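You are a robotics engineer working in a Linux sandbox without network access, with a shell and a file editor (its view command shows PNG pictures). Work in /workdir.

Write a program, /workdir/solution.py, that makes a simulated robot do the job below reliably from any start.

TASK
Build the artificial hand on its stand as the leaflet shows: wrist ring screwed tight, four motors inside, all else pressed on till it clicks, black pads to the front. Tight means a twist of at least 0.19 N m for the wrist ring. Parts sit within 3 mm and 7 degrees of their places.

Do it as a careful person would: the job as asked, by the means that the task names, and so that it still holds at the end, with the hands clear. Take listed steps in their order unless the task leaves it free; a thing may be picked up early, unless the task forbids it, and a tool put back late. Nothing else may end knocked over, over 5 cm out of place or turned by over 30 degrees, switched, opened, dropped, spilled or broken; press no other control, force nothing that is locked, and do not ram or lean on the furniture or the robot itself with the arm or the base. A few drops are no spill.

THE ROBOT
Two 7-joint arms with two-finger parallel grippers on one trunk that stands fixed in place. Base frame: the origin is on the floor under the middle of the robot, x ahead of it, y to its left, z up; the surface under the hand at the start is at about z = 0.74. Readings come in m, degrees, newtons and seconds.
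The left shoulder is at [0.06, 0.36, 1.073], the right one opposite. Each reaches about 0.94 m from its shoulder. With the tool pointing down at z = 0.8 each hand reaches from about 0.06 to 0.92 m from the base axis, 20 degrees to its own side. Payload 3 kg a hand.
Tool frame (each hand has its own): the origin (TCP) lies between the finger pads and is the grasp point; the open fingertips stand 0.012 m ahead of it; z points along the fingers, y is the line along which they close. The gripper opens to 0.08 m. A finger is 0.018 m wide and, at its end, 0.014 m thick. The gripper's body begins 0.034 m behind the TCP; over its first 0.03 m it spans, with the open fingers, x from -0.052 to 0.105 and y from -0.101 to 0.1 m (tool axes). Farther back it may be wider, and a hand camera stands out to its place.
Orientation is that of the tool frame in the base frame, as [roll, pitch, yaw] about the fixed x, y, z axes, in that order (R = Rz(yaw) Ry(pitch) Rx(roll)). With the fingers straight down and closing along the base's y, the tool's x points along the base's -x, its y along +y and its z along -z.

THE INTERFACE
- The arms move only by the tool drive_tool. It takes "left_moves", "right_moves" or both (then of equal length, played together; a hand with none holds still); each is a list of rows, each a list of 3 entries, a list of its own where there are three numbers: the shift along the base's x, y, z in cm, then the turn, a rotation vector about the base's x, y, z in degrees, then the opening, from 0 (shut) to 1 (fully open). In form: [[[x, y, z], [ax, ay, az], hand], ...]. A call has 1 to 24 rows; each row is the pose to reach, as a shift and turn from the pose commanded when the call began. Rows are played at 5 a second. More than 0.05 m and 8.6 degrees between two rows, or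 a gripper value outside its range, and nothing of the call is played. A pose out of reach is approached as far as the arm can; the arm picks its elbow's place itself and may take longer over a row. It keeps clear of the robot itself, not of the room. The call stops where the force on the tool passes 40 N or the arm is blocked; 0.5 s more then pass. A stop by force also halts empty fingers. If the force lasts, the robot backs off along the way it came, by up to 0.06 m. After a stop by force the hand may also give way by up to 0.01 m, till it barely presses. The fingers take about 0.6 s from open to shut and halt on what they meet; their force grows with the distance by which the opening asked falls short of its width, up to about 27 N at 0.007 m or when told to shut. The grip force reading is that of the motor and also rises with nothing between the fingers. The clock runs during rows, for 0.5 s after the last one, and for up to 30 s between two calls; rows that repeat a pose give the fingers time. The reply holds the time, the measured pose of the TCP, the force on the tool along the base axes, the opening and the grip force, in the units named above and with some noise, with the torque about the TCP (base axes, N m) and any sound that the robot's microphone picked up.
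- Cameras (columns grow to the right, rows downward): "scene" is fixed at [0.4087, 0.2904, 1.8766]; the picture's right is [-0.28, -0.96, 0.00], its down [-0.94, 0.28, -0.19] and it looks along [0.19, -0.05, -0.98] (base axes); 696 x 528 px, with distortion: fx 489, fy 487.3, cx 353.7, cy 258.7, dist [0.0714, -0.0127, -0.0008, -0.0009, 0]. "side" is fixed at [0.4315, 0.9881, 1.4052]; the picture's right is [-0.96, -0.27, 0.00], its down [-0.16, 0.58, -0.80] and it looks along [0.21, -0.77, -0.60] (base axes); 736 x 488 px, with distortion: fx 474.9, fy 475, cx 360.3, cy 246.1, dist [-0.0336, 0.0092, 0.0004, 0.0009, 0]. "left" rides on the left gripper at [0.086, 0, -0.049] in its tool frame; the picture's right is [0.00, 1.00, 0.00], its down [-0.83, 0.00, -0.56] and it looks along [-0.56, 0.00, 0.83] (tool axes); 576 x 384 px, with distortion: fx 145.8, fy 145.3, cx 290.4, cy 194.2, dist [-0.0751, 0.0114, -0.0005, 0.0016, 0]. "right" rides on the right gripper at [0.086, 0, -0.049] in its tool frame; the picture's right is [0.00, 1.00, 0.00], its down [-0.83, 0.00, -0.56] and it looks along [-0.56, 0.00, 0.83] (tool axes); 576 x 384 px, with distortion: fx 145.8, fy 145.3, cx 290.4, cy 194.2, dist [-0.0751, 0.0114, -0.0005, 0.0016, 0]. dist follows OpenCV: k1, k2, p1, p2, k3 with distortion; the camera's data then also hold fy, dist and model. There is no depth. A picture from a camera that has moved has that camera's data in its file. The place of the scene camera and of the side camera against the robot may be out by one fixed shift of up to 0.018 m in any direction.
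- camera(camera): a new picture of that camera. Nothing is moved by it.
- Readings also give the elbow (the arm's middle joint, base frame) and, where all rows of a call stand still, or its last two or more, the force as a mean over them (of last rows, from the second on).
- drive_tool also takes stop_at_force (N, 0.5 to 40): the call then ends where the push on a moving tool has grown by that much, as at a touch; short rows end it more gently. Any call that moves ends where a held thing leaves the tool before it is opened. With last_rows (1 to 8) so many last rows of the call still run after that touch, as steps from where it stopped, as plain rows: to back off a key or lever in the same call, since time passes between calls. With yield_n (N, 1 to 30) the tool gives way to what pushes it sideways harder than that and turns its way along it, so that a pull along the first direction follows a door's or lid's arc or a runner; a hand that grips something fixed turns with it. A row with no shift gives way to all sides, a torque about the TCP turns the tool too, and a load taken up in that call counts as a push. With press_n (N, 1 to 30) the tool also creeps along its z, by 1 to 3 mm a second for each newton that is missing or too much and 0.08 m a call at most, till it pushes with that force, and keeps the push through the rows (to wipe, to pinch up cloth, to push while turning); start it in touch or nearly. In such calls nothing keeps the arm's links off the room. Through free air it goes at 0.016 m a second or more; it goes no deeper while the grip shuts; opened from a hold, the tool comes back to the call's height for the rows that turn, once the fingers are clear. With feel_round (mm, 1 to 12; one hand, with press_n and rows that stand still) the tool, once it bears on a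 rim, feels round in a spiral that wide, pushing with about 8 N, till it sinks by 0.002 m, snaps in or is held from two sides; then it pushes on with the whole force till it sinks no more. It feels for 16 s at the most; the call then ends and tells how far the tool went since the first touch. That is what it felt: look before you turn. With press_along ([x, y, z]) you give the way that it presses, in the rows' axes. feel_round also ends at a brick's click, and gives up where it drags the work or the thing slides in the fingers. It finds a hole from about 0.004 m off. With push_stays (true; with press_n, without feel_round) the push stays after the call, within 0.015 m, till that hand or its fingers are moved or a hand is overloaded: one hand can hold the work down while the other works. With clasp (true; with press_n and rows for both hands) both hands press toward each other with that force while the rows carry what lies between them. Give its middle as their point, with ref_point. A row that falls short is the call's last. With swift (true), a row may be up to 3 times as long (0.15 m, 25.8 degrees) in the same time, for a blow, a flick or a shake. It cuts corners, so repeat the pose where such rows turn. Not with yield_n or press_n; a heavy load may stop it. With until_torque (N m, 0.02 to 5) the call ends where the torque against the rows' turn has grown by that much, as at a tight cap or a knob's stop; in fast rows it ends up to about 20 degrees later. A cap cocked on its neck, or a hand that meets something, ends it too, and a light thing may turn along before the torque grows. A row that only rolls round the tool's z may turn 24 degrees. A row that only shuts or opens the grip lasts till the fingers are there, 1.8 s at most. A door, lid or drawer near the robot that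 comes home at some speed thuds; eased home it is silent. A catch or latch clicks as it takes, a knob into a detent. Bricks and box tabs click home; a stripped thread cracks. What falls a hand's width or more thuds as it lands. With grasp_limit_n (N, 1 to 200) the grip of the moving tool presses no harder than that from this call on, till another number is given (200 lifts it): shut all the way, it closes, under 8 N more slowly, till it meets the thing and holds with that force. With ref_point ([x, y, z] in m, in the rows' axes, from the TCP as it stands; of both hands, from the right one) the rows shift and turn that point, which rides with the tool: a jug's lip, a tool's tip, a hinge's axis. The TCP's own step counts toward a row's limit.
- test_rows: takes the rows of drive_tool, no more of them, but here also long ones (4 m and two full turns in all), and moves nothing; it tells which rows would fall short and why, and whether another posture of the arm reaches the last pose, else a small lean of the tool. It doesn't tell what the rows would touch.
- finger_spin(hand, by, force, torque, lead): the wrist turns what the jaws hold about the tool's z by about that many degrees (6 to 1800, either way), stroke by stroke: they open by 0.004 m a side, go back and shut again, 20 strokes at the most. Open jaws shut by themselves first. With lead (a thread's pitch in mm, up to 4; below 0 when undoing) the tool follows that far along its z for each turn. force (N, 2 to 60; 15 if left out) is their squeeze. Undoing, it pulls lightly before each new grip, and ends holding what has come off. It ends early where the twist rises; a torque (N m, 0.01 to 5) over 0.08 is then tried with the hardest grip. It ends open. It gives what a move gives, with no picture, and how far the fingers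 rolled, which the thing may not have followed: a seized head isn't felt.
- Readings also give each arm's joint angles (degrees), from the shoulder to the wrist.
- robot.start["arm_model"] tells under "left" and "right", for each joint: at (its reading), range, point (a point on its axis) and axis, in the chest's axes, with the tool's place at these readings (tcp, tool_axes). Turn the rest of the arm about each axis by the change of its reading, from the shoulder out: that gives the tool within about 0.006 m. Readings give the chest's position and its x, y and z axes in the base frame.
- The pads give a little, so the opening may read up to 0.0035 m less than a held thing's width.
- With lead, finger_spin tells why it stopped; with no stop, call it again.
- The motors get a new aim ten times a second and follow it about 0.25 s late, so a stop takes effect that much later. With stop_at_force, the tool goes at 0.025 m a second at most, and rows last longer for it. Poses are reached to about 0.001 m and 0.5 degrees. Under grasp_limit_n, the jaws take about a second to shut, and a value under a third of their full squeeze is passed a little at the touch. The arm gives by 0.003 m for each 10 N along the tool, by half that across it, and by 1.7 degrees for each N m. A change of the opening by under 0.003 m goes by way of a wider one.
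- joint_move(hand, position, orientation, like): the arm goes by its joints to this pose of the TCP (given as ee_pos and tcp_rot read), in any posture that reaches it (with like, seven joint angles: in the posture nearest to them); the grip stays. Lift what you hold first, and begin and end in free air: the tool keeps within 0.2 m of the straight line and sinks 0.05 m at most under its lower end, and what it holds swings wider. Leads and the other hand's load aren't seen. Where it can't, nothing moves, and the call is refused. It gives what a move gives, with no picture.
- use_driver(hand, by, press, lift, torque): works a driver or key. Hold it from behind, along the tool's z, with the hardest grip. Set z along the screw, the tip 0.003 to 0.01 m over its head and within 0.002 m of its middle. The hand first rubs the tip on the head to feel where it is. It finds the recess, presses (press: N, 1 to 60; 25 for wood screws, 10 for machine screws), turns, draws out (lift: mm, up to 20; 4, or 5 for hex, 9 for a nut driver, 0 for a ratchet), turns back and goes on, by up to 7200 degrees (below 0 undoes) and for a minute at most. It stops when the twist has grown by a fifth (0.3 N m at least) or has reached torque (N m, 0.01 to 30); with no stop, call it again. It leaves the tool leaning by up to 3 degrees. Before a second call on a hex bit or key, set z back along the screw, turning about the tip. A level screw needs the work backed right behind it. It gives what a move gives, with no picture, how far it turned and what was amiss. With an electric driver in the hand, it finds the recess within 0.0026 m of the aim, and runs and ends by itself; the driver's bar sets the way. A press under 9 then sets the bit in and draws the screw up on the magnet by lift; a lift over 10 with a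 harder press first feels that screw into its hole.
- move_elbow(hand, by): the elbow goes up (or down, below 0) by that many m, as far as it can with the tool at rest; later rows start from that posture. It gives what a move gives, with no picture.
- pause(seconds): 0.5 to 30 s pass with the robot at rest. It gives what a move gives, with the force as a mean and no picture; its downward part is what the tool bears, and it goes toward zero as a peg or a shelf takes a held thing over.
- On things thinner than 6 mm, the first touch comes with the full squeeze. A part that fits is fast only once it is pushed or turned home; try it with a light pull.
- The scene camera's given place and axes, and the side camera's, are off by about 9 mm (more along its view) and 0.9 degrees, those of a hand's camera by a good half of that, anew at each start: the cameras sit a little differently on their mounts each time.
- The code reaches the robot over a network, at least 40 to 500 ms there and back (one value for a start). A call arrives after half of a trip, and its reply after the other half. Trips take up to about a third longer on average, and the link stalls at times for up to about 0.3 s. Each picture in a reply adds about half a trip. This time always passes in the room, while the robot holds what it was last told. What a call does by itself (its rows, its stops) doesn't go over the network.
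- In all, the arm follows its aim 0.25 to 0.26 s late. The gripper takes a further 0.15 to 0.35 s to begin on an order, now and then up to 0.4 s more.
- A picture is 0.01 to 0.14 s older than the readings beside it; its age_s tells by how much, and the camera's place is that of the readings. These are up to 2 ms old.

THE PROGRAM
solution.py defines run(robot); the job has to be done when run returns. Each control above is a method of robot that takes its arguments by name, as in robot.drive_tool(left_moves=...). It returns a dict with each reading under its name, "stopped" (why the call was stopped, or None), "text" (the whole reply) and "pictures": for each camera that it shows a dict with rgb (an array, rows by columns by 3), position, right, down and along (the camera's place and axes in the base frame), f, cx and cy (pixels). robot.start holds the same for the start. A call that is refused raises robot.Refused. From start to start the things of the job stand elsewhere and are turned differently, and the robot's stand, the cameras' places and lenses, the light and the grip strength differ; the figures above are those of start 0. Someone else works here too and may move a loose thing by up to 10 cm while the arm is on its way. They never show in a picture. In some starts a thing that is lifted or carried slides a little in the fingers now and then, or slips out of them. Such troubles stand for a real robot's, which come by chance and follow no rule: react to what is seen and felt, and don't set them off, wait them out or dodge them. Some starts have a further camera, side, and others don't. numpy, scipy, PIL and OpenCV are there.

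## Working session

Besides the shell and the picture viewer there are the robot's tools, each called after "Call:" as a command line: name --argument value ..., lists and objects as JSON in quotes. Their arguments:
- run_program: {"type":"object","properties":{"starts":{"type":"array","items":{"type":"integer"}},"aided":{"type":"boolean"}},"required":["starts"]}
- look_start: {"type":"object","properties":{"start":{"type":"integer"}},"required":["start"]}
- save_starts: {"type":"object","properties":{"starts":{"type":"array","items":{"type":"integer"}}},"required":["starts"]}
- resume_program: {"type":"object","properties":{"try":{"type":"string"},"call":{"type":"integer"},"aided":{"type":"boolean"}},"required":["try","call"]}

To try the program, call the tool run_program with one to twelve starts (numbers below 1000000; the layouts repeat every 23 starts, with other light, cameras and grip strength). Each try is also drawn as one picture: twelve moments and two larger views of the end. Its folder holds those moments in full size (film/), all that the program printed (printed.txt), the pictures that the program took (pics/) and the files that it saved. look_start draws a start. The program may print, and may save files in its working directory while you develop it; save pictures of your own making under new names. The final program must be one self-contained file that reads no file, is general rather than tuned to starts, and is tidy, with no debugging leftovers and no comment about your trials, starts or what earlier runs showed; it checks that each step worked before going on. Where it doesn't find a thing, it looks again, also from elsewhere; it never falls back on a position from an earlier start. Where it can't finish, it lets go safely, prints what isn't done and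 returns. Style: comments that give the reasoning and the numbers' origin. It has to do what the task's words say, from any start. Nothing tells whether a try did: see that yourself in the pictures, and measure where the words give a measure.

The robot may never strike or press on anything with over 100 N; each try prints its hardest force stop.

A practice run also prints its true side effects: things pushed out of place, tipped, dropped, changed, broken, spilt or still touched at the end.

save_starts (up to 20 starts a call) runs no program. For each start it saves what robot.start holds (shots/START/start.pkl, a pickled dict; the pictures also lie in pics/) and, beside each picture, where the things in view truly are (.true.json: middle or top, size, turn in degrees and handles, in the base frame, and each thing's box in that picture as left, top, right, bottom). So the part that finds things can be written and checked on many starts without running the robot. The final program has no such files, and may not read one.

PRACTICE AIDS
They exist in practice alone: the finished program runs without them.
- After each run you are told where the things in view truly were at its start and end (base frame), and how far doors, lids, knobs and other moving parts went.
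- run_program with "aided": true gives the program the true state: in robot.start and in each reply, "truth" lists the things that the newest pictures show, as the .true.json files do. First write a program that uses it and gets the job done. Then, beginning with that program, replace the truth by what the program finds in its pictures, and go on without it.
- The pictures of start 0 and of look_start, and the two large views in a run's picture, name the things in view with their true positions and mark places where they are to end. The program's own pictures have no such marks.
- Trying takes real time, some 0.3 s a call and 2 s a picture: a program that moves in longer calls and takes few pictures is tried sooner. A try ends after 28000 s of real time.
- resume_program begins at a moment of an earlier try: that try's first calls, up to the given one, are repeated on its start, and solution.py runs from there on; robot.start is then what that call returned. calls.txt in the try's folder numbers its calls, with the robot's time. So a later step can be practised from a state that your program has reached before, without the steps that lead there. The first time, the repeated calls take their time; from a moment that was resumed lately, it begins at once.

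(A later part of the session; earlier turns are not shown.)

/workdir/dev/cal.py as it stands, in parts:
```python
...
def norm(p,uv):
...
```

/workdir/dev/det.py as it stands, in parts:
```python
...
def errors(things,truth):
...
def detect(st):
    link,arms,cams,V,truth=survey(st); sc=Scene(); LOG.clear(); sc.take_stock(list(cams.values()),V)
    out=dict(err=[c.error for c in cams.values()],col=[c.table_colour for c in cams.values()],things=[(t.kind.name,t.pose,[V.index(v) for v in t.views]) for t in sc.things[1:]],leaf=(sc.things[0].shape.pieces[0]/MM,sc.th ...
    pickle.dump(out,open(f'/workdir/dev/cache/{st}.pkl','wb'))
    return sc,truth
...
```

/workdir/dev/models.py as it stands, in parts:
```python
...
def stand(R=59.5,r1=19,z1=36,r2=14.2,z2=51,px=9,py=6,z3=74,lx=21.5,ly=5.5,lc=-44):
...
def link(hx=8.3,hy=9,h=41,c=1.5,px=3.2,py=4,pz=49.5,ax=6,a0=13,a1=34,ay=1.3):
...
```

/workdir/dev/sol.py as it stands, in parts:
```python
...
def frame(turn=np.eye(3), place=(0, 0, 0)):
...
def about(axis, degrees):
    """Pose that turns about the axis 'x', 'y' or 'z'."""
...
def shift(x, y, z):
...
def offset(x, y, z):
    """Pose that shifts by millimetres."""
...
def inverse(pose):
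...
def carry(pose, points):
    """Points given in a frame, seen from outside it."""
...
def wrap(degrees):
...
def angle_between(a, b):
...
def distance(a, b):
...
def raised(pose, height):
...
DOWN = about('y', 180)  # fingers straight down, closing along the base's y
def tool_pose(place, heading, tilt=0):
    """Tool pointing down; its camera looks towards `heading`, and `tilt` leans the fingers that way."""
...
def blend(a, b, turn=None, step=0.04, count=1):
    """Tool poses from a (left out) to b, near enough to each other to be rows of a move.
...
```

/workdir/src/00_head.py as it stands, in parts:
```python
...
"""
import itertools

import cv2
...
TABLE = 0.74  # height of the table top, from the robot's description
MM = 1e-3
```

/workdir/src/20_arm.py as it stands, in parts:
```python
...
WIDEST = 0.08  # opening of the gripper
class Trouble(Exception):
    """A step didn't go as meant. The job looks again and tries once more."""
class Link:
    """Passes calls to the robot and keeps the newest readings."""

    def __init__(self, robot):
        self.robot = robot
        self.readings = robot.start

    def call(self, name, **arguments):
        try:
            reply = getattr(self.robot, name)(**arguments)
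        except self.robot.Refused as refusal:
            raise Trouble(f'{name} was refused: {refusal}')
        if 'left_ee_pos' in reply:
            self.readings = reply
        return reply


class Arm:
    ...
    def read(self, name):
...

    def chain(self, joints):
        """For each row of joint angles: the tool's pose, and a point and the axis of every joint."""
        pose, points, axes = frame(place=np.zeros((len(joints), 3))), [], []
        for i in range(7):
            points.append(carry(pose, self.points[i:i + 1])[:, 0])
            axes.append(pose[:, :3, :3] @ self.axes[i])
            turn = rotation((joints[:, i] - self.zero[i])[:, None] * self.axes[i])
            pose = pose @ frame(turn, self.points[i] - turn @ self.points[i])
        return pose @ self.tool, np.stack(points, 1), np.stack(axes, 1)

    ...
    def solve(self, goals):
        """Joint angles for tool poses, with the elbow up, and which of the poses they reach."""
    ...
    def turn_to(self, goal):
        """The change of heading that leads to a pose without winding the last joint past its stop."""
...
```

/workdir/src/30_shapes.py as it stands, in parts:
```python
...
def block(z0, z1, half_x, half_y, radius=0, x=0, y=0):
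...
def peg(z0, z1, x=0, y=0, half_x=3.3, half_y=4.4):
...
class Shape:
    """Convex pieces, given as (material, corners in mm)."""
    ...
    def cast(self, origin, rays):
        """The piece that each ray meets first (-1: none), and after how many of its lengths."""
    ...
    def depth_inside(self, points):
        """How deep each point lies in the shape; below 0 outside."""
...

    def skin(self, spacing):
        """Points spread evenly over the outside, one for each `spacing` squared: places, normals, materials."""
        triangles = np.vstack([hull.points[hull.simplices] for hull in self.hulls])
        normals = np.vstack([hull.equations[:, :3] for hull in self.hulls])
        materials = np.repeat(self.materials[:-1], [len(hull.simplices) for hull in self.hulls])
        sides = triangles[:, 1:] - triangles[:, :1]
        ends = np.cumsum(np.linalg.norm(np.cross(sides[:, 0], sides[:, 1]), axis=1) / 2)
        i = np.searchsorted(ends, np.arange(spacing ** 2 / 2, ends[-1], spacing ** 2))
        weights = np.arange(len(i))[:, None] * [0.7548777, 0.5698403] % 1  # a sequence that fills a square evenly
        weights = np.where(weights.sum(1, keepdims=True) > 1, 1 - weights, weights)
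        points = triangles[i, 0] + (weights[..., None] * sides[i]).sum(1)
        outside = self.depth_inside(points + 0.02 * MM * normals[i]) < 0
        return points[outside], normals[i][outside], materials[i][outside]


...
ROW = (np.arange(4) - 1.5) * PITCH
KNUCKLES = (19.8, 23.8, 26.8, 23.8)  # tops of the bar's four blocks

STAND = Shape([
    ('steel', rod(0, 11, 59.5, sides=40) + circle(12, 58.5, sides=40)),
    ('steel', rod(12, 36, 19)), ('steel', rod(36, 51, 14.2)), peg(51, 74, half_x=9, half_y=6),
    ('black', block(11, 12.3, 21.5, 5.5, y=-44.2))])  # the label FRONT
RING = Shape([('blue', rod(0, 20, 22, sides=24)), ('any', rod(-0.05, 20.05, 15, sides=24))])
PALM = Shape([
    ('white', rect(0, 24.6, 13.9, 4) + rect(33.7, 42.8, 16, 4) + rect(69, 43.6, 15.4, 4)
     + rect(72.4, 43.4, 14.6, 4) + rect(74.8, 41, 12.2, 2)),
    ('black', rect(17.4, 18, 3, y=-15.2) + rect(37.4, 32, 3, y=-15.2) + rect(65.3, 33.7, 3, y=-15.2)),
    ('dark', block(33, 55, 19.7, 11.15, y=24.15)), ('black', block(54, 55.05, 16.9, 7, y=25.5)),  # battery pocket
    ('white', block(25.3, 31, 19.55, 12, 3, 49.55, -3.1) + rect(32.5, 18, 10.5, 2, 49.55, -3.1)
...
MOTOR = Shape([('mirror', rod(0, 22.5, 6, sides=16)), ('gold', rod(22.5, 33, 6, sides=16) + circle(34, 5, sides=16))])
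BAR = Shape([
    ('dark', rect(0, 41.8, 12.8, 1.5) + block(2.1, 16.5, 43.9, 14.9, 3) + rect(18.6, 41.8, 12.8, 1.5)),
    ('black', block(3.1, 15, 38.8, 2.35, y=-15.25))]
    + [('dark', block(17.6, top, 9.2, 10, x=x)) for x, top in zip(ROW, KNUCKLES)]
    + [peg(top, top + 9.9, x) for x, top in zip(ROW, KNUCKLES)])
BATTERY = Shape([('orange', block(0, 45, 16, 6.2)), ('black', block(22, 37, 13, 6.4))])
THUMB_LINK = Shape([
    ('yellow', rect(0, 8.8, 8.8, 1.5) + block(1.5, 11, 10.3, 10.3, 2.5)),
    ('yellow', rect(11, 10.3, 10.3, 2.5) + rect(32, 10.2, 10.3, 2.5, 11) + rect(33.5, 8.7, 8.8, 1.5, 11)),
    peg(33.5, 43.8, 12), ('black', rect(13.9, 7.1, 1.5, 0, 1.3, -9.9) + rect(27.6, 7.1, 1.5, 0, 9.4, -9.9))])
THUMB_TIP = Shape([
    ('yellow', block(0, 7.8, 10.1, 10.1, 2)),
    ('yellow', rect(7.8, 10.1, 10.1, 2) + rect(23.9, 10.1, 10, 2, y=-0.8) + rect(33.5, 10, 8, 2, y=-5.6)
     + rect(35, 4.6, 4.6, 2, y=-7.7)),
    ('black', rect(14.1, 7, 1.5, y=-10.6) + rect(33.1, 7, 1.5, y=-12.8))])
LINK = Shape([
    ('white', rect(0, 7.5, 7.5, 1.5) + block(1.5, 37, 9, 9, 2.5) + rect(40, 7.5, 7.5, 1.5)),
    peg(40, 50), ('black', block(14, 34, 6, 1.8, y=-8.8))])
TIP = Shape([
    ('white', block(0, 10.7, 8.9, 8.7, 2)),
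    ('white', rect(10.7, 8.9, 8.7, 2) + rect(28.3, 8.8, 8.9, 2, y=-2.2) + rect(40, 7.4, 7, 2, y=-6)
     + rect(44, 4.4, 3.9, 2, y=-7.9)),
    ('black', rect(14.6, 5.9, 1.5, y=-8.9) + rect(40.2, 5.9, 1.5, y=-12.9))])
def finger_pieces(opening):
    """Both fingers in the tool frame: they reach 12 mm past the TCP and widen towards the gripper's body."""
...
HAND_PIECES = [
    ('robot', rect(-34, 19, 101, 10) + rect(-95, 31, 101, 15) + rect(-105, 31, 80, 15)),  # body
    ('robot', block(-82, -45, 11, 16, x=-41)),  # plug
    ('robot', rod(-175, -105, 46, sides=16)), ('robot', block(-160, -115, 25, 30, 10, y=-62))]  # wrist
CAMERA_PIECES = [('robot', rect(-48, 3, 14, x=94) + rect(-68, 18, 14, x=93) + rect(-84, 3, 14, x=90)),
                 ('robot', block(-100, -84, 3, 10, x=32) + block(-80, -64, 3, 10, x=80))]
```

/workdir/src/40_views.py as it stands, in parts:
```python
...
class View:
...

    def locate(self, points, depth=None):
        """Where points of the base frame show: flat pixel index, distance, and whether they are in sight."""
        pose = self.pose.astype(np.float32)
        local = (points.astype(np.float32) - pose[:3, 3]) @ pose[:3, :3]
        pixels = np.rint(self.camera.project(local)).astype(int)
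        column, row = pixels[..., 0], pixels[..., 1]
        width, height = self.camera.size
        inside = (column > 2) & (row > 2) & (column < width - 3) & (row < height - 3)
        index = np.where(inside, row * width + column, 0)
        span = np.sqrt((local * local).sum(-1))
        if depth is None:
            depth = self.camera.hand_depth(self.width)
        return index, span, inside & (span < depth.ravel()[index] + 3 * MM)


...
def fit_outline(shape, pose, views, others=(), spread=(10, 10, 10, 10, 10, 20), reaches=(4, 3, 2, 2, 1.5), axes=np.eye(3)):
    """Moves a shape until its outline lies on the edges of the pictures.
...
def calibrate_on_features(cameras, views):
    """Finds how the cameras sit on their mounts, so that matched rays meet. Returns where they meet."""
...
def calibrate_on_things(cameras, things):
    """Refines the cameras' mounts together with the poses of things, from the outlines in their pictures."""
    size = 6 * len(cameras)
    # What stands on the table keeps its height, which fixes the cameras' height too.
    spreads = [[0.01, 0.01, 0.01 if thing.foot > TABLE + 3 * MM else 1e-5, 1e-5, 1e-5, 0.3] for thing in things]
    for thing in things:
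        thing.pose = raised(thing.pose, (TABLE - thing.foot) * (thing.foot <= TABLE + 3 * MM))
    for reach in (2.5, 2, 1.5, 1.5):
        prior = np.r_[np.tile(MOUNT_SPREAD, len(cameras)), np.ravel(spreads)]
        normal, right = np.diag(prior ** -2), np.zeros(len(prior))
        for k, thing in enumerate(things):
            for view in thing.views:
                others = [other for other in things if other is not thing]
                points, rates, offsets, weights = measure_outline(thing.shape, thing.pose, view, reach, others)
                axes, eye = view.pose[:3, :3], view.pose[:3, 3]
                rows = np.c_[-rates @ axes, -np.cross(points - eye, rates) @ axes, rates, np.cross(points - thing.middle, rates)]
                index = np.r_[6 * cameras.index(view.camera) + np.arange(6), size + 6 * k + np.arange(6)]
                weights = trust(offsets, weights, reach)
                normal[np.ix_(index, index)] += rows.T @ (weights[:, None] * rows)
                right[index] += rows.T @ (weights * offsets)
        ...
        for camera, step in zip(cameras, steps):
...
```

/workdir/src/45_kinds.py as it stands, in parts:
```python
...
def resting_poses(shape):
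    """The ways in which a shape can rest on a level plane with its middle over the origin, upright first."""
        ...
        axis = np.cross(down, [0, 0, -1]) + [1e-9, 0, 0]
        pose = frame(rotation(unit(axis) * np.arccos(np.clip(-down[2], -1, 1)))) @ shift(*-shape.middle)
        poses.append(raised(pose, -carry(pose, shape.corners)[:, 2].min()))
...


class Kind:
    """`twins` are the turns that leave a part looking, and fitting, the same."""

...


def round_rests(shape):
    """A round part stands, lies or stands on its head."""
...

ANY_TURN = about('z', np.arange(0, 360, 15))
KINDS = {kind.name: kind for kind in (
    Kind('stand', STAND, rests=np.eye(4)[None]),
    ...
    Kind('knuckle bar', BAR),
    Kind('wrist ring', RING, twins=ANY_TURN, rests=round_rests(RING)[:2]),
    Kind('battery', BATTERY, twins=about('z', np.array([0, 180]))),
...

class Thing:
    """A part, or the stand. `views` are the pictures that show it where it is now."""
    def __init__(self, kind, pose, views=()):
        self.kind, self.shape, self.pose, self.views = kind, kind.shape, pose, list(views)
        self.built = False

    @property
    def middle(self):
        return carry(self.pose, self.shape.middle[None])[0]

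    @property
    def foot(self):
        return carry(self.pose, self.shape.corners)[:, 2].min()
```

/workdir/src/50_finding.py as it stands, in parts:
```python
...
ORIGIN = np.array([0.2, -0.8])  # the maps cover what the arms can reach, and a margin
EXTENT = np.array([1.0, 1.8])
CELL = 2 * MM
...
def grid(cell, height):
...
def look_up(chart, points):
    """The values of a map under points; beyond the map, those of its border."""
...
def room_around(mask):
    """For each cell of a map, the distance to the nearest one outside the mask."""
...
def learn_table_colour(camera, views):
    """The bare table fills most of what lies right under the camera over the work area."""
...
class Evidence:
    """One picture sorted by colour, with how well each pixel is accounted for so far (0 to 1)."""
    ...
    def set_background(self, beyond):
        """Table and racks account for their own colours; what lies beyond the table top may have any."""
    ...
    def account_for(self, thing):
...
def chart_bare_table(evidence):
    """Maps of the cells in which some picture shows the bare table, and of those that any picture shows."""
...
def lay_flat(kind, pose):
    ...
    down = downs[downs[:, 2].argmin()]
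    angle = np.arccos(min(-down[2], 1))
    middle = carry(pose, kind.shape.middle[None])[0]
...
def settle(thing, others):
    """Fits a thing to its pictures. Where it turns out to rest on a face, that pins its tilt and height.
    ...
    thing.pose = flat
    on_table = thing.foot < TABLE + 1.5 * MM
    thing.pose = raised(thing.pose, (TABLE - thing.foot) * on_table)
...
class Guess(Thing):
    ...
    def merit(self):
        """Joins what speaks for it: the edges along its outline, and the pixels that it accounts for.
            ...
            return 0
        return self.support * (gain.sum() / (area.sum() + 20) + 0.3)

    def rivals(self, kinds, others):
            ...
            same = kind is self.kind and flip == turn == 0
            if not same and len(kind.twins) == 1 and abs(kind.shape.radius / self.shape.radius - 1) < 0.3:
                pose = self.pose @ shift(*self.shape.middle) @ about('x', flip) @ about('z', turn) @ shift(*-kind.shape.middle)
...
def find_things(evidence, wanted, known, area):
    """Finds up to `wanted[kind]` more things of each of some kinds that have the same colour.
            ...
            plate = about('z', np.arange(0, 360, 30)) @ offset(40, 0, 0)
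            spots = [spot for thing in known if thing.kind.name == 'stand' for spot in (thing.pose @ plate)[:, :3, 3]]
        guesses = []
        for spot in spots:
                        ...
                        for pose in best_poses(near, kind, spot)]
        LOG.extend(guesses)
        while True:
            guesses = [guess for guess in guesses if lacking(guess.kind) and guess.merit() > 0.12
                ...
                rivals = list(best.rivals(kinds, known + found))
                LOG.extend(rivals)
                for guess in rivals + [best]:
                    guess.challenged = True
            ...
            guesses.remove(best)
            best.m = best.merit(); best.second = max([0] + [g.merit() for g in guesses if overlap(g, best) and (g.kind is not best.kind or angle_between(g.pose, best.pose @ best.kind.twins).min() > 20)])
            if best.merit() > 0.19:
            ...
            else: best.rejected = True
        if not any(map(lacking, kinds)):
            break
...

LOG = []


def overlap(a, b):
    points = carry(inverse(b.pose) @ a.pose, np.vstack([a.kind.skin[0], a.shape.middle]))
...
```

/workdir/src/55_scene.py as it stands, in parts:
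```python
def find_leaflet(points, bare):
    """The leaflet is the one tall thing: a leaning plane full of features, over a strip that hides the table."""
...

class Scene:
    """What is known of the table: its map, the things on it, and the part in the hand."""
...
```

```bash
cd /workdir; python - <<'E'
p='src/00_head.py'; s=open(p).read()
s=s.replace("import itertools\n","import functools\nimport itertools\n")
open(p,'w').write(s)

p='src/20_arm.py'; s=open(p).read()
s=s.replace("""        self.readings = robot.start

    def call""","""        self.readings = robot.start
        self.sounds = ''

    def call""").replace("""            self.readings = reply
""","""            self.readings = reply
        self.sounds += str(reply.get('heard', ''))
""").replace("keeps the newest readings.","keeps the newest readings, and what was heard.")
s=s.replace("""    def chain(self""","""    @property
    def push(self):
        \"\"\"The force with which the hand bears down.\"\"\"
        return self.link.readings.get(f'{self.side}_mean force', self.read('ft_force'))[2]

    def chain(self""")
open(p,'w').write(s)

p='src/30_shapes.py'; s=open(p).read()
s=s.replace("""    def skin(self, spacing):""","""    def wire(self, spacing):
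        \"\"\"Points along the edges, at most `spacing` apart.\"\"\"
        points = np.vstack([np.linspace(a, b, 2 + int(np.linalg.norm(b - a) / spacing)) for a, b in self.edges])
        return points[np.unique(np.round(points / MM), axis=0, return_index=True)[1]]

    def skin(self, spacing):""")
s=s.replace("""STAND = Shape([""","""LABEL = ('black', block(11, 12.3, 21.5, 5.5, y=-44.2))  # the word FRONT on the stand's plate
STAND = Shape([""").replace(""" peg(51, 74, half_x=9, half_y=6),
    ('black', block(11, 12.3, 21.5, 5.5, y=-44.2))])  # the label FRONT""",""" peg(51, 74, half_x=9, half_y=6), LABEL])""")
s+='''
FINGERS = Shape(finger_pieces(2 * MM)).wire(5 * MM)
BODY = np.vstack([Shape(HAND_PIECES[:2] + CAMERA_PIECES).wire(8 * MM), Shape(HAND_PIECES[2:]).wire(20 * MM),
                  [(x * MM, y * MM, -34 * MM) for x in (-2, 6, 14, 22) for y in range(-96, 97, 8)]])  # and its face


def finger_points(openings):
    """Points of both fingers, for one opening or for many."""
    return FINGERS + (np.asarray(openings)[..., None, None] / 2 - MM) * np.sign(FINGERS * [0, 1, 0])
'''
open(p,'w').write(s)

p='src/45_kinds.py'; s=open(p).read()
a=s.index('class Kind:'); b=s.index('def round_rests')
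s=s[:a]+'''class Grips:
    """The ways to hold a part: tool poses in its frame, the widths between the pads, and what each costs.

    A hold gives a point between two opposite faces, how the closing line lies, and the width in mm.
    The hand may come from any side round that line, and take the point more or less deep.
    """

    def __init__(self, shape, holds):
        pad = np.array([(x, 0, z) for x in range(-8, 9, 2) for z in np.arange(-8.5, 12, 2)]) * MM
        approaches = np.array([about('y', angle) @ about('z', flip) @ DOWN @ offset(0, 0, -depth)
                               for angle in range(0, 360, 10) for flip in (0, 180) for depth in range(0, 16, 3)])
        skin, rows = np.vstack([shape.skin(shape.radius / 9)[0], shape.corners]), []
        for centre, closing, width in holds:
            hand = Shape(finger_pieces((width + 2) * MM) + [('robot', block(-90, -31, 22, 101, x=10))])
            for pose in offset(*centre) @ closing @ approaches:
                sides = [shape.depth_inside(carry(pose, pad + [0, side * (width / 2 - 1.5) * MM, 0])) > 0 for side in (-1, 1)]
                contact = (sides[0] & sides[1]).mean()
                points = carry(inverse(pose), skin)
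                if contact > 0.08 and hand.depth_inside(points).max() < 0:
                    passed = points[(np.abs(points[:, 0]) < 11 * MM) & (points[:, 2] < 13 * MM), 1]
                    rows.append((pose, width * MM, max(width * MM, 2 * np.abs(passed).max()), 0.3 / contact))
        self.poses, self.widths, self.spans, self.costs = map(np.array, zip(*rows))


STEEPEST = 60  # the tool's lean from straight down, beyond which the wrist comes near the table


class Kind:
    """`twins` are the turns that leave a part looking, and fitting, the same."""

    def __init__(self, name, shape, holds=(), count=1, twins=np.eye(4)[None], rests=None):
        self.name, self.shape, self.holds, self.count, self.twins = name, shape, holds, count, twins
        self.rests = resting_poses(shape) if rests is None else rests
        self.spacing = np.clip(shape.radius / 7, 2.5 * MM, 7 * MM)
        self.skin = shape.skin(self.spacing)
        self.colour = shape.materials[1 if shape.materials[0] == 'mirror' else 0]

    @functools.cached_property
    def grips(self):
        return Grips(self.shape, self.holds)

    @functools.cached_property
    def turns(self):
        """For each way of resting, how often the part must be put down anew till it stands upright."""
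        tools = self.rests[:, None] @ self.grips.poses
        hand = np.vstack([finger_points(0.05), BODY])
        usable = (tools[..., 2, :3] @ hand.T).min(-1) + tools[..., 2, 3] > 2 * MM
        usable &= tools[..., 2, 2] < -np.cos(np.radians(STEEPEST + 1))
        linked, turns = (usable[:, None] & usable).any(-1), np.where(np.arange(len(tools)), 9, 0)
        for _ in tools:
            turns = np.minimum(turns, np.where(linked, turns + 1, 9).min(1))
        return turns


'''+s[b:]
a=s.index('KINDS = {'); b=s.index('class Thing:')
s=s[:a]+'''FRONT, SIDES, ENDS = np.eye(4), about('z', 90), about('x', 90)  # closing along the part's y, x or z
KINDS = {kind.name: kind for kind in (
    Kind('stand', STAND, rests=np.eye(4)[None]),
    Kind('palm', PALM, [((x, -1.4, 60), FRONT, 33.6) for x in (-25, 0, 25)]
         + [((0, 26, 44), SIDES, 39.4), ((0, 0, 37.4), ENDS, 74.8)]),
    Kind('knuckle bar', BAR, [((x, -1.35, 9.5), FRONT, 32.5) for x in (-21, 0, 21)]
         + [((10.5, 0, KNUCKLES[2] / 2), ENDS, KNUCKLES[2]), ((10.5, 0, 32), SIDES, 6.6)]),
    Kind('wrist ring', RING, [((0, 0, 9.5), SIDES, 44)], twins=ANY_TURN, rests=round_rests(RING)[:2]),
    Kind('battery', BATTERY, [((0, 0, z), SIDES, 32) for z in (22, 38)] + [((0, 0, 32), FRONT, 12.8)],
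         twins=about('z', np.array([0, 180]))),
    Kind('thumb link', THUMB_LINK, [((5, -0.55, 20), FRONT, 21.7), ((9, -0.55, 27), FRONT, 21.7),
                                    ((12, 0, 39), FRONT, 8.8), ((12, 0, 39), SIDES, 6.6)]),
    Kind('thumb tip', THUMB_TIP, [((0, -2, 21), about('x', 5), 22.4), ((0, -0.5, 19), SIDES, 20.2)]),
    Kind('motor', MOTOR, [((0, 0, 30), SIDES, 12), ((0, 0, 18), SIDES, 12)], 4, ANY_TURN, round_rests(MOTOR)),
    Kind('finger link', LINK, [((0, -0.8, 27), FRONT, 19.6), ((0, 0, 27), SIDES, 18)], 4),
    Kind('fingertip', TIP, [((0, -2.4, 25), about('x', 9), 19), ((0, -1.5, 24), SIDES, 17.7)], 4))}


'''+s[b:]
s=s.replace("""        self.built = False
""","""        self.built = False
        self.doubtful = False
        self.failures = []  # arms and tool poses with which fetching it went wrong
""")
s+='''
    @property
    def top(self):
        return carry(self.pose, self.shape.corners)[:, 2].max()


class Step:
    """A part's place in the palm's frame, and how far it goes in or on, both in mm."""

    def __init__(self, name, place, depth):
        self.kind, self.place, self.depth = KINDS[name], offset(*place), depth * MM


PALM_ON_STAND = offset(0, 0, 56)  # on the post, 36 mm high, and the tight ring


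def leaflet_steps(row):
    """The leaflet's order. It leaves the order within four like parts free; `row` gives that."""
    return ([Step('wrist ring', (0, 0, -20), 38), Step('palm', (0, 0, 0), 18)]
            + [Step('motor', (ROW[k], 0, 53), 22) for k in row]
            + [Step('knuckle bar', (0, 0, 75), 12), Step('battery', (0, 26, 37.5), 18),
               Step('thumb link', (58.4, -3.1, 32.5), 10), Step('thumb tip', (70.4, -3.1, 66), 10)]
            + [Step('finger link', (ROW[k], 0, 75 + KNUCKLES[k]), 10) for k in row]
            + [Step('fingertip', (ROW[k], 0, 115 + KNUCKLES[k]), 10) for k in row])
'''
open(p,'w').write(s)

p='src/40_views.py'; s=open(p).read()
s=s.replace("""    def locate(self, points""","""    def aim(self, tool):
        \"\"\"The reading at which the tool has a pose, by the newest picture; the two differ by up to 1 mm.\"\"\"
        return tool @ inverse(self.tool) @ self.camera.arm.pose

    def locate(self, points""")
s=s.replace("""    # What stands on the table keeps its height, which fixes the cameras' height too.
    spreads = [[0.01, 0.01, 0.01 if thing.foot > TABLE + 3 * MM else 1e-5, 1e-5, 1e-5, 0.3] for thing in things]
    for thing in things:
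        thing.pose = raised(thing.pose, (TABLE - thing.foot) * (thing.foot <= TABLE + 3 * MM))
""","""    # What stands on the table keeps its height, which fixes the cameras' height too. In a rack, motors stand 2 mm higher.
    grounded = [thing.foot < TABLE + 4 * MM and thing.kind.name != 'motor' for thing in things]
    spreads = [[0.01, 0.01, 1e-5 if fixed else 0.01, 1e-5, 1e-5, 0.3] for fixed in grounded]
    for thing, fixed in zip(things, grounded):
        thing.pose = raised(thing.pose, (TABLE - thing.foot) * fixed)
""")
open(p,'w').write(s)

p='src/50_finding.py'; s=open(p).read()
s=s.replace("np.arccos(min(-down[2], 1))","np.arccos(np.clip(-down[2], -1, 1))").replace("on_table = thing.foot < TABLE + 1.5 * MM","on_table = thing.foot < TABLE + 1.1 * MM")
a=s.index("            best.m = best.merit();"); b=s.index("        if not any(map(lacking")
s=s[:a]+'''            merit = best.merit()
            if merit > 0.19:
                unlike = [guess.merit() for guess in guesses if overlap(guess, best) and (
                    guess.kind is not best.kind or angle_between(guess.pose, best.pose @ best.kind.twins).min() > 20)]
                best.doubtful = merit < max([0.23] + [1.15 * other for other in unlike])
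                found.append(best)
                for item in evidence:
                    item.account_for(best)
'''+s[b:]
s=s.replace("        LOG.extend(guesses)\n","").replace("                LOG.extend(rivals)\n","").replace("LOG = []\n\n\n","")
s=s.replace("""            spots = [spot for thing in known if thing.kind.name == 'stand' for spot in (thing.pose @ plate)[:, :3, 3]]
""","""            spots = [spot for thing in known if thing.kind.name == 'stand' and kinds[0].colour == 'white'
                     for spot in (thing.pose @ plate)[:, :3, 3]]
""")
s=s.replace("""        return self.support * (gain.sum() / (area.sum() + 20) + 0.3)
""","""        return self.support * (gain.sum() / (area.sum() + 20) + 0.3)
""")
s=s.replace("if not same and len(kind.twins) == 1 and abs","if not same and kind.holds and len(kind.twins) == 1 and abs")
open(p,'w').write(s)

p='src/55_scene.py'; s=open(p).read()
a=s.index('class Scene:')
s=s[:a]+'''@functools.lru_cache(maxsize=100)
def roof(shape, pose_bytes):
    """The heights of a thing's top in cells of 1 mm, and the window of the map that they fill."""
    pose = np.frombuffer(pose_bytes).reshape(4, 4)
    corners = (carry(pose, shape.corners)[:, :2] - ORIGIN) / MM
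    first, last = np.clip([corners.min(0), corners.max(0) + 1], [[0], [1]], [EXTENT / MM - 1, EXTENT / MM]).astype(int)
    x, y = np.meshgrid(*(start + (np.arange(a, b) + 0.5) * MM for start, a, b in zip(ORIGIN, first, last)), indexing='ij')
    far = 100  # rays from this high are as good as parallel
    eye, ground = (carry(inverse(pose), points) for points in (
        np.array([[x.mean(), y.mean(), TABLE + far]]), np.stack([x, y, 0 * x + TABLE], -1).reshape(-1, 3)))
    heights = TABLE + far * (1 - np.minimum(shape.cast(eye[0], ground - eye)[1], 1))
    return (slice(first[0], last[0]), slice(first[1], last[1])), heights.reshape(x.shape)


def height_map(floor, things):
    heights = cv2.resize(floor, None, fx=CELL / MM, fy=CELL / MM, interpolation=cv2.INTER_NEAREST)
    for thing in things:
        window, top = roof(thing.shape, thing.pose.tobytes())
        heights[window] = np.maximum(heights[window], top)
    return heights


class Scene:
    """What is known of the table: its maps, and the things on it."""

    def __init__(self):
        self.things = []
        self.floor = np.full(grid(CELL, 0).shape[:2], TABLE, np.float32)
        self.beyond = self.top = None  # maps of what lies beyond the table's top, and of that top

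    def of_kind(self, name):
        return [thing for thing in self.things if thing.kind.name == name]

    @property
    def loose(self):
        return [thing for thing in self.things if thing.kind.holds and not thing.built]

    def others(self, thing):
        return [other for other in self.things if other is not thing]

    def missing(self):
        lacking = {kind: kind.count - len(self.of_kind(name)) for name, kind in KINDS.items()}
        return {kind: count for kind, count in lacking.items() if count}

    def evidence(self, views):
        items = [Evidence(view) for view in views]
        for item in items:
            item.set_background(self.beyond)
            for thing in self.things:
                item.account_for(thing)
        return items

    def take_stock(self, cameras, views):
        """Calibrates the cameras, maps the table and finds the things, all from one round of pictures."""
        points = calibrate_on_features(cameras, views)
        for camera in cameras:
            learn_table_colour(camera, [view for view in views if view.camera is camera])
        bare = chart_bare_table([Evidence(view) for view in views])[0]
        # Where a disc wider than the stand fits without showing the table, there is floor or furniture.
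        self.beyond = room_around(room_around(~bare) <= 0.066) < 0.07
        self.things = [find_leaflet(points, bare)]
        self.search(views)
        self.calibrate(cameras)
        self.chart_floor(self.search(views))

    def calibrate(self, cameras):
        things = [thing for thing in self.things if thing.views]
        calibrate_on_things(cameras, things)
        for thing in things:
            settle(thing, self.others(thing))

    def chart_floor(self, evidence):
        """Maps the low clutter. Racks are 12 mm high, and their pegs 21 mm."""
        bare, shown = chart_bare_table(evidence)
        flat = np.full_like(self.floor, TABLE)
        shown &= room_around(height_map(flat, self.things)[::2, ::2] < TABLE + MM) > 4 * MM
        bare = bare[tuple(ndimage.distance_transform_edt(~shown, return_distances=False, return_indices=True))]
        bare = room_around(room_around(~bare) <= 6 * MM) > 6 * MM  # thinner marks are shadows
        labels = ndimage.label(bare)[0]
        table = cv2.convexHull(np.argwhere(labels == np.bincount(labels[labels > 0]).argmax())[:, ::-1].astype(np.int32))
        self.top = cv2.fillConvexPoly(np.zeros(bare.shape, np.uint8), table, 1).astype(bool)
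        clutter = ~bare & (room_around(self.top) > 8 * MM)
        self.floor = (flat + 12 * MM * clutter + 9 * MM * (room_around(clutter) > 15 * MM)).astype(np.float32)

    def search(self, views):
        """Looks in fresh pictures for whatever is missing; large things first, as they could hold small ones."""
        evidence = self.evidence(views)
        for _, kinds in itertools.groupby(KINDS.values(), lambda kind: kind.colour):
            wanted = {kind: self.missing().get(kind, 0) for kind in kinds}
            if any(wanted.values()):
                self.things += find_things(evidence, wanted, self.things, ~self.beyond)
        return evidence

    def face_stand(self, stand):
        """The stand is round but for its peg and its label, so its front is where the label's outline fits."""
        poses = stand.pose @ about('z', np.arange(0, 360, 4))
        stand.pose = max((fit_outline(Shape([LABEL]), pose, stand.views, self.things, (0,) * 6, (2,)) for pose in poses),
                         key=lambda result: result[1])[0]
        stand.doubtful = False
        settle(stand, self.others(stand))

    def drop_moved(self, views):
        """Forgets the loose parts in whose place a picture shows the bare table, and returns them."""
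        evidence, moved = self.evidence(views), []
        for thing in self.loose:
            gain, area = np.array([item.gain(thing.kind, thing.pose[None], afresh=True)[:, 0] for item in evidence]).T
            if (gain / (area + 40)).min() < -0.35:
                self.things.remove(thing)
                moved.append(thing)
        return moved
'''
open(p,'w').write(s)
E
cat > src/60_planning.py <<'E'
# ------------------------------------------------------------------------------------------
# Planning. Everything is treated as solid down to the table, so that where the hand fits, it
# can also come and go straight from above.
# ------------------------------------------------------------------------------------------

# Margins in mm round the fingers and round the rest of the hand, and what it costs to have no more.
GRADES = ((1, 1, 5), (2, 2, 2), (4, 4, 0.7), (4, 12, 0))
FULL_STRETCH = 0.716


class Room:
    """The heights of all that the hand must keep clear of."""

    def __init__(self, floor, things):
        self.maps = [height_map(floor, things)]

    def widened(self, margin):
        """The map with everything wider by `margin` mm; squares and crosses by turns come close to a disc."""
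        while len(self.maps) <= margin:
            kernel = cv2.getStructuringElement((cv2.MORPH_CROSS, cv2.MORPH_RECT)[len(self.maps) % 2], (3, 3))
            self.maps.append(cv2.dilate(self.maps[-1], kernel))
        return self.maps[margin]

    @functools.cached_property
    def coarse(self):
        return cv2.dilate(self.widened(12)[::8, ::8].copy(), cv2.getStructuringElement(cv2.MORPH_ELLIPSE, (13, 13)))

    def lift(self, tools, points, margin):
        """By how much each tool pose is too low for points that ride with it."""
        points = carry(tools.astype(np.float32), points.astype(np.float32))
        return (look_up(self.widened(margin), points) - points[..., 2]).max(-1)

    def forearm_lift(self, arm, joints):
        """The same for the forearm and the wrist, which are about 60 mm in radius."""
        _, points, axes = arm.chain(joints)
        spine = points[:, 3, None] + np.linspace(0.3, 1, 7)[:, None] * (points[:, 5] - points[:, 3])[:, None]
        spine = np.concatenate([spine, points[:, 6, None], points[:, 5, None] + [[-0.04], [0.04]] * axes[:, 5, None]], 1)
        return (look_up(self.coarse, spine) + 0.06 - spine[..., 2]).max(1)

    def rate(self, tools, widths, spans):
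        """The cost of gripping or letting go at each tool pose (endless: no room), and how wide to open."""
        costs, openings, alive = np.full(len(tools), np.inf), np.zeros(len(tools)), np.arange(len(tools))
        for fingers, body, cost in GRADES:
            # Fingers that lean sideways need more room to come down past the part.
            opening = np.minimum(spans + 2 * (fingers + 2) * MM + 0.05 * np.abs(tools[:, 2, 1]), WIDEST)
            for gap in (opening, widths):
                alive = alive[self.lift(tools[alive], finger_points(gap[alive]), fingers) < -2 * MM]
            alive = alive[self.lift(tools[alive], BODY, body) < -(2 + body / 2) * MM]
            costs[alive], openings[alive] = cost, opening[alive]
        return costs, openings

    def reach_costs(self, arm, tools):
        """The cost for an arm to work at each tool pose; it must also be able to rise from there."""
        costs = np.full(len(tools), np.inf)
        stretch = np.maximum(arm.stretch(tools), arm.stretch(raised(tools, 0.045)) - 2 * MM)
        near = np.flatnonzero(stretch < FULL_STRETCH)
        if len(near):
            joints, reached = arm.solve(tools[near])
            reached &= self.forearm_lift(arm, joints) < 0
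            roll = (joints[:, 6] - arm.limits[6].mean()) / np.ptp(arm.limits[6]) * 2
            cost = (np.maximum(stretch[near] - 0.69, 0) / 0.02) ** 2 + 0.3 * roll ** 2 + 2 * roll ** 12
            costs[near[reached]] = cost[reached]
        return costs

    def route(self, arm, goal, load=None):
        """Tool poses that lead to a goal over everything. `load` are points of the part in the hand.

        A part is carried low and over the table, so that it comes to no harm if it slips out.
        """
        start, turn, routes = arm.pose, arm.turn_to(goal), []
        points = np.vstack([BODY, finger_points(arm.width), finger_points(max(arm.opening, arm.width))]
                           + ([] if load is None else [load]))
        for bow in (0, 0.07, 0.14, 0.21):  # towards the robot, round what is tall or far
            count = len(blend(start, goal, turn, count=int((distance(start, goal) + 2.5 * bow) / 0.035) + 1))
            fine = np.concatenate([start[None], blend(start, goal, turn, count=4 * count)])
            nearest_x = min(start[0, 3], goal[0, 3], 0.4 if load is None else 0.58)
            fine[:, 0, 3] = np.maximum(fine[:, 0, 3] - bow * np.sin(np.linspace(0, np.pi, len(fine))), nearest_x)
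            if load is not None:
                fine[:, 2, 3] = min(start[2, 3], goal[2, 3])
            elif distance(start, goal) > 0.06:  # over any loose part, also one that was moved unseen
                fine[:, 2, 3] = np.maximum(fine[:, 2, 3], TABLE + 0.095)
            needed = fine[:, 2, 3] + np.maximum(self.lift(fine, points, 12) + 10 * MM, 0)
            rows, heights = fine[::4], ndimage.maximum_filter1d(needed, 7)[::4]
            heights[[0, -1]] = np.maximum(heights[[0, -1]], [start[2, 3], goal[2, 3]])
            apart = np.abs(np.arange(count + 1) - np.arange(count + 1)[:, None])
            for _ in range(2):
                heights = np.minimum(np.maximum.accumulate(heights), np.maximum.accumulate(heights[::-1])[::-1])
                rows[:, 2, 3] = heights = (heights - 0.025 * apart).max(1)
                joints, reached = arm.solve(rows)
                heights = heights + np.maximum(self.forearm_lift(arm, joints), 0)
            if reached[2:].all() or reached[-1] and (arm.stretch(rows) < FULL_STRETCH + 2 * MM).all() and bow > 0.2:
                routes.append((count + 200 * rows[:, 2, 3].max(), rows))
                if rows[:, 2, 3].max() < max(start[2, 3], goal[2, 3]) + 0.06:
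                    break
        if not routes:
            raise Trouble(f'the {arm.side} arm has no way there')
        rows = min(routes, key=lambda route: route[0])[1]
        # The arm lags behind its aim and would cut the corners, so it is given a row's rest at both.
        up = [blend(start, rows[0], step=0.025), rows[:1]] if distance(start, rows[0]) > 4 * MM else []
        down = [rows[-1:], blend(rows[-1], goal, step=0.025)] if distance(rows[-1], goal) > 1 * MM else []
        return np.concatenate(up + [rows[1:]] + down)


class Move:
    """A part's way from where it is to a goal, in one hand."""

    def __init__(self, thing, arm, grip, twin, goal, openings, cost):
        self.thing, self.arm, self.grip, self.twin, self.goal, self.cost = thing, arm, grip, twin, goal, cost
        self.pick_opening, self.put_opening = openings
        grips = thing.kind.grips
        self.width, self.span = grips.widths[grip], grips.spans[grip]
        self.held = inverse(grips.poses[grip])  # the part in the tool frame

    @property
    def pick(self):
        return self.thing.pose @ self.twin @ self.thing.kind.grips.poses[self.grip]

    @property
    def put(self):
        return self.goal @ inverse(self.held)


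class Planner:
    def __init__(self, scene, arms):
        self.scene, self.arms = scene, arms
        self.working = None  # the arm that is out over the table

    def room(self, *left_out):
        return Room(self.scene.floor, [thing for thing in self.scene.things if thing not in left_out])

    def rate(self, room, kind, poses, wanted=True, steepest=STEEPEST):
        """Costs by arm, pose of the part and grip, and the openings that go with them."""
        tools = poses[:, None] @ kind.grips.poses
        lean = np.degrees(np.arccos(np.clip(-tools[..., 2, 2], -1, 1)))
        near = np.any([arm.stretch(tools) < FULL_STRETCH for arm in self.arms], 0)
        tried = np.nonzero((lean < steepest + 1) & near & wanted)
        space, openings = np.full(lean.shape, np.inf), np.zeros(lean.shape)
        space[tried], openings[tried] = room.rate(tools[tried], kind.grips.widths[tried[1]], kind.grips.spans[tried[1]])
        free, costs = np.isfinite(space), np.full((len(self.arms),) + lean.shape, np.inf)
        for cost, arm in zip(costs, self.arms):
            cost[free] = space[free] + (lean[free] / 35) ** 2 + room.reach_costs(arm, tools[free])
        return costs, openings

    def picks(self, thing, room, wanted=True):
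        """Costs of picking a thing up. What is like a failed attempt comes last."""
        poses = thing.pose @ thing.kind.twins
        costs, openings = self.rate(room, thing.kind, poses, wanted)
        for arm, tool in thing.failures:
            costs[self.arms.index(arm)] += 4 * (angle_between(poses[:, None] @ thing.kind.grips.poses, tool) < 25)
        return costs, openings

    def fits(self, kind, place, room):
        """Costs of putting a part into its place. The ring is spun about the tool's axis; else 30 degrees of lean press well."""
        return self.rate(room, kind, place @ kind.twins, steepest=0 if kind.name == 'wrist ring' else 30)

    def join(self, thing, picks, puts, goals):
        """The cheapest move out of ways to pick a thing up and ways to put it down; None if there is none."""
        change = np.array([0.5 * (arm is not self.working) for arm in self.arms])
        totals = picks[0].min(1) + puts[0].min(1) + thing.kind.grips.costs + change[:, None]
        arm, grip = np.unravel_index(totals.argmin(), totals.shape)
        if np.isinf(totals[arm, grip]):
            return None
        twin, goal = picks[0][arm, :, grip].argmin(), puts[0][arm, :, grip].argmin()
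        return Move(thing, self.arms[arm], grip, thing.kind.twins[twin], goals[goal],
                    (picks[1][twin, grip], puts[1][goal, grip]), totals[arm, grip])

    def direct(self, thing, place):
        room = self.room(thing)
        fits = self.fits(thing.kind, place, room)
        return self.join(thing, self.picks(thing, room, np.isfinite(fits[0]).any((0, 1))), fits, place @ thing.kind.twins)

    def spots(self, thing, room, place):
        """Free places for a part, well inside the table and clear of the growing hand; the handiest first."""
        cells = grid(10 * CELL, TABLE).reshape(-1, 3)
        space = look_up(room_around(room.widened(0)[::2, ::2] < TABLE + MM), cells) - thing.shape.radius / 1.3
        to_place = np.linalg.norm((cells - place[:3, 3])[:, :2], axis=1)
        costs = to_place + 0.3 * np.linalg.norm((cells - thing.middle)[:, :2], axis=1) + 4 * np.maximum(0.05 - space, 0)
        costs[(space < 0.012) | (to_place < 0.13) | (look_up(room_around(self.scene.top), cells) < 0.05)] = np.inf
        costs[np.min([arm.stretch(frame(DOWN[:3, :3], cells)) for arm in self.arms], 0) > FULL_STRETCH] = np.inf
        while np.isfinite(costs.min()):
            spot = cells[costs.argmin()]
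            costs[np.linalg.norm(cells - spot, axis=1) < 0.035] = np.inf
            yield spot

    def staging(self, thing, place, later, picks=None):
        """A move that sets a part down where it can go to its place from, or is at least nearer to standing.

        `later` are the things that will be in the way when its turn comes.
        """
        kind, room, then = thing.kind, self.room(thing), Room(self.scene.floor, later)
        picks = picks or self.picks(thing, room)
        fits, best = self.fits(kind, place, then)[0].min(1), None
        for rest in np.argsort(kind.turns, kind='stable'):
            # Of the grips that suit both the part as it is and this way of resting, the best few for each arm.
            tools = shift(*ORIGIN, TABLE) @ kind.rests[rest] @ kind.grips.poses
            costs = picks[0].min(1) + kind.grips.costs + (np.degrees(np.arccos(-tools[:, 2, 2].clip(-1, 1))) / 35) ** 2
            costs += room.rate(tools, kind.grips.widths, kind.grips.spans)[0]
            costs[:, tools[:, 2, 2] > -np.cos(np.radians(STEEPEST + 1))] = np.inf
            wanted = (np.isfinite(costs) & (costs <= np.sort(costs)[:, 11:12])).any(0)
            good = 0
            for spot in itertools.islice(self.spots(thing, room, place), 40 * wanted.any()):
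                goals = shift(*spot) @ ANY_TURN @ kind.rests[rest]
                puts = self.rate(room, kind, goals, wanted)
                if self.join(thing, picks, puts, goals) is None:
                    continue
                onward = np.full(len(goals), 20.0 + 10 * kind.turns[rest])
                if rest == 0:
                    costs = self.rate(then, kind, goals, np.isfinite(fits).any(0))[0] + (fits + kind.grips.costs)[:, None]
                    costs = costs.min((0, 2))
                    onward = np.minimum(onward, costs.min() if kind.twins is ANY_TURN else costs)
                move = self.join(thing, picks, (puts[0] + onward[:, None], puts[1]), goals)
                best = move if best is None or move.cost < best.cost - 0.3 else best
                good += rest > 0 or onward.min() < 20
                if good == 4:
                    break
            if best:
                return best
        return None

    def viewpoints(self, point, count, back, height):
        """Arms and tool poses from which the hand cameras see a point from different sides.

        The camera is `back` from it and at least `height` above it.
        """
        room, headings, views = self.room(), np.repeat(np.arange(0, 360, 20), 2), []
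        tools = np.array([tool_pose(point + [0, 0, height], heading, tilt) for heading, tilt in zip(headings, itertools.cycle((0, 20)))])
        tools[:, :3, 3] -= tools[:, :3, :3] @ [0.086, 0, -0.049] + back * about('z', headings)[:, :3, 0]  # the camera's place
        lifts = np.maximum(room.lift(tools, np.vstack([BODY, finger_points(WIDEST)]), 12) + 14 * MM, 0)
        tools[:, 2, 3] += lifts
        costs = np.array([room.reach_costs(arm, tools) + 25 * lifts + (arm is not self.working) for arm in self.arms])
        for _ in range(count):
            arm, k = np.unravel_index(costs.argmin(), costs.shape)
            if np.isfinite(costs[arm, k]):
                views.append((self.arms[arm] is not self.working, self.arms[arm].solve(tools[k:k + 1])[0][0, 6], self.arms[arm], tools[k]))
                costs += 8 * np.maximum(1 - np.abs(wrap(headings - headings[k])) * count / 360, 0)
                costs[:, k] = np.inf
        return [view[2:] for view in sorted(views, key=lambda view: view[:2])]
E
python dev/build.py; cd dev; python - <<'E'
p='det.py'; s=open(p).read()
s=s.replace(" LOG.clear(); sc.take_stock(list(cams.values()),V)"," sc.take_stock(list(cams.values()),V); sc.face_stand(sc.of_kind('stand')[0]); sc.moved=sc.drop_moved(V)").replace("sc.beyond,sc.bare,sc.floor","sc.beyond,sc.top,sc.floor")
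a=s.index("        w=min(T")
s=s[:a]+'''        S=sc.of_kind('stand')[0].pose
        print(st,round(time.time()-t0),'s stand',(S[:2,3]*1e3).round(1),np.degrees(np.arctan2(S[1,0],S[0,0])).round(1),'doubt',[t.kind.name for t in T if t.doubtful],'moved',[t.kind.name for t in sc.moved],errors(T,truth),flush=True)
'''
open(p,'w').write(s)
from data import *
for k in list(KINDS.values())[1:]:
    t0=time.time(); print(k.name,len(k.grips.costs),'%.2f'%k.grips.costs.min(),k.turns,'%.1fs'%(time.time()-t0))
print(len(FINGERS),len(BODY))
E
export OMP_NUM_THREADS=1; (python det.py 0 1 2 3 4 5 6 7 8 9 10 11 > /tmp/a.txt 2>&1 &  python det.py 12 13 14 15 16 17 18 19 20 21 22 > /tmp/b.txt 2>&1; wait); cat /tmp/a.txt /tmp/b.txt | cut -c1-320
```

```text
palm 584 0.30 [0 1 1 2 3 2 1 2] 0.7s
knuckle bar 885 0.43 [0 9 9 9] 0.6s
wrist ring 432 0.38 [0 1] 0.2s
battery 1222 0.30 [0 1 1 1 1 2] 0.3s
thumb link 904 0.33 [0 9 9 1 9] 0.4s
thumb tip 864 0.30 [0 1 1 1 1] 0.2s
motor 812 0.61 [0 1 9] 0.2s
finger link 864 0.30 [0 1 1 1 1] 0.2s
fingertip 864 0.32 [0 1 1 1 9] 0.2s
236 694
0 43 s stand [760.3 110.2] -89.8 doubt [] moved [] []
1 50 s stand [759.8 109.9] -89.7 doubt ['finger link'] moved [] ['MISSING palm', 'COUNT palm']
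2 44 s stand [760.1 160.2] -89.8 doubt ['motor', 'finger link'] moved [] ['motor [0.733, 0.36, 0.759] d[0.  0.3 2.2] yaw0 tilt0/0']
3 44 s stand [759.8 160.3] -89.8 doubt ['thumb tip', 'motor'] moved [] []
4 44 s stand [759.7 109.9] -90.2 doubt ['finger link', 'finger link', 'finger link'] moved [] []
5 40 s stand [760.2 160.2] -89.9 doubt ['thumb link', 'motor', 'finger link', 'finger link'] moved [] []
6 42 s stand [810.  109.9] -89.9 doubt [] moved [] []
7 42 s stand [760.  160.3] -89.9 doubt ['finger link'] moved [] []
8 45 s stand [760.3 159.9] -90.0 doubt [] moved [] []
9 46 s stand [760.  159.8] -89.9 doubt ['battery'] moved [] []
10 47 s stand [759.7 110.6] -89.9 doubt [] moved [] []
11 45 s stand [759.9 160.3] -89.9 doubt [] moved [] []
12 42 s stand [759.7 159.8] -89.9 doubt ['finger link'] moved [] []
13 43 s stand [760.1 109.7] -90.0 doubt ['finger link'] moved [] []
14 45 s stand [759.6 110.4] -89.9 doubt [] moved [] []
15 42 s stand [760.3 110.3] -89.8 doubt [] moved [] []
16 48 s stand [760.1 159.9] -89.8 doubt [] moved [] ['fingertip [0.752, 0.112, 0.774] d[ -91.3 -113.1  -12. ] yaw-87 tilt0/0', 'COUNT fingertip']
17 42 s stand [809.8 160.1] -89.9 doubt ['finger link'] moved [] []
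18 40 s stand [760.4 110. ] -89.8 doubt ['thumb tip'] moved [] []
19 40 s stand [759.9 160.1] -89.9 doubt ['thumb tip', 'finger link'] moved [] []
20 54 s stand [760.1 160.2] -89.3 doubt ['thumb tip', 'finger link', 'finger link', 'finger link', 'fingertip', 'thumb link'] moved [] ['fingertip [0.771, 0.13, 0.774] d[  30.2 -114.4  -12. ] yaw13 tilt0/0', 'thumb link [0.655, 0.161, 0.762] d[  48.7 -471.9   -0.1] yaw-117 tilt0/0', 'COUNT fingertip']
21 47 s stand [760.  159.8] -89.9 doubt ['finger link'] moved [] []
22 45 s stand [760.4 160.3] -89.8 doubt ['thumb tip', 'finger link', 'finger link'] moved [] []
```

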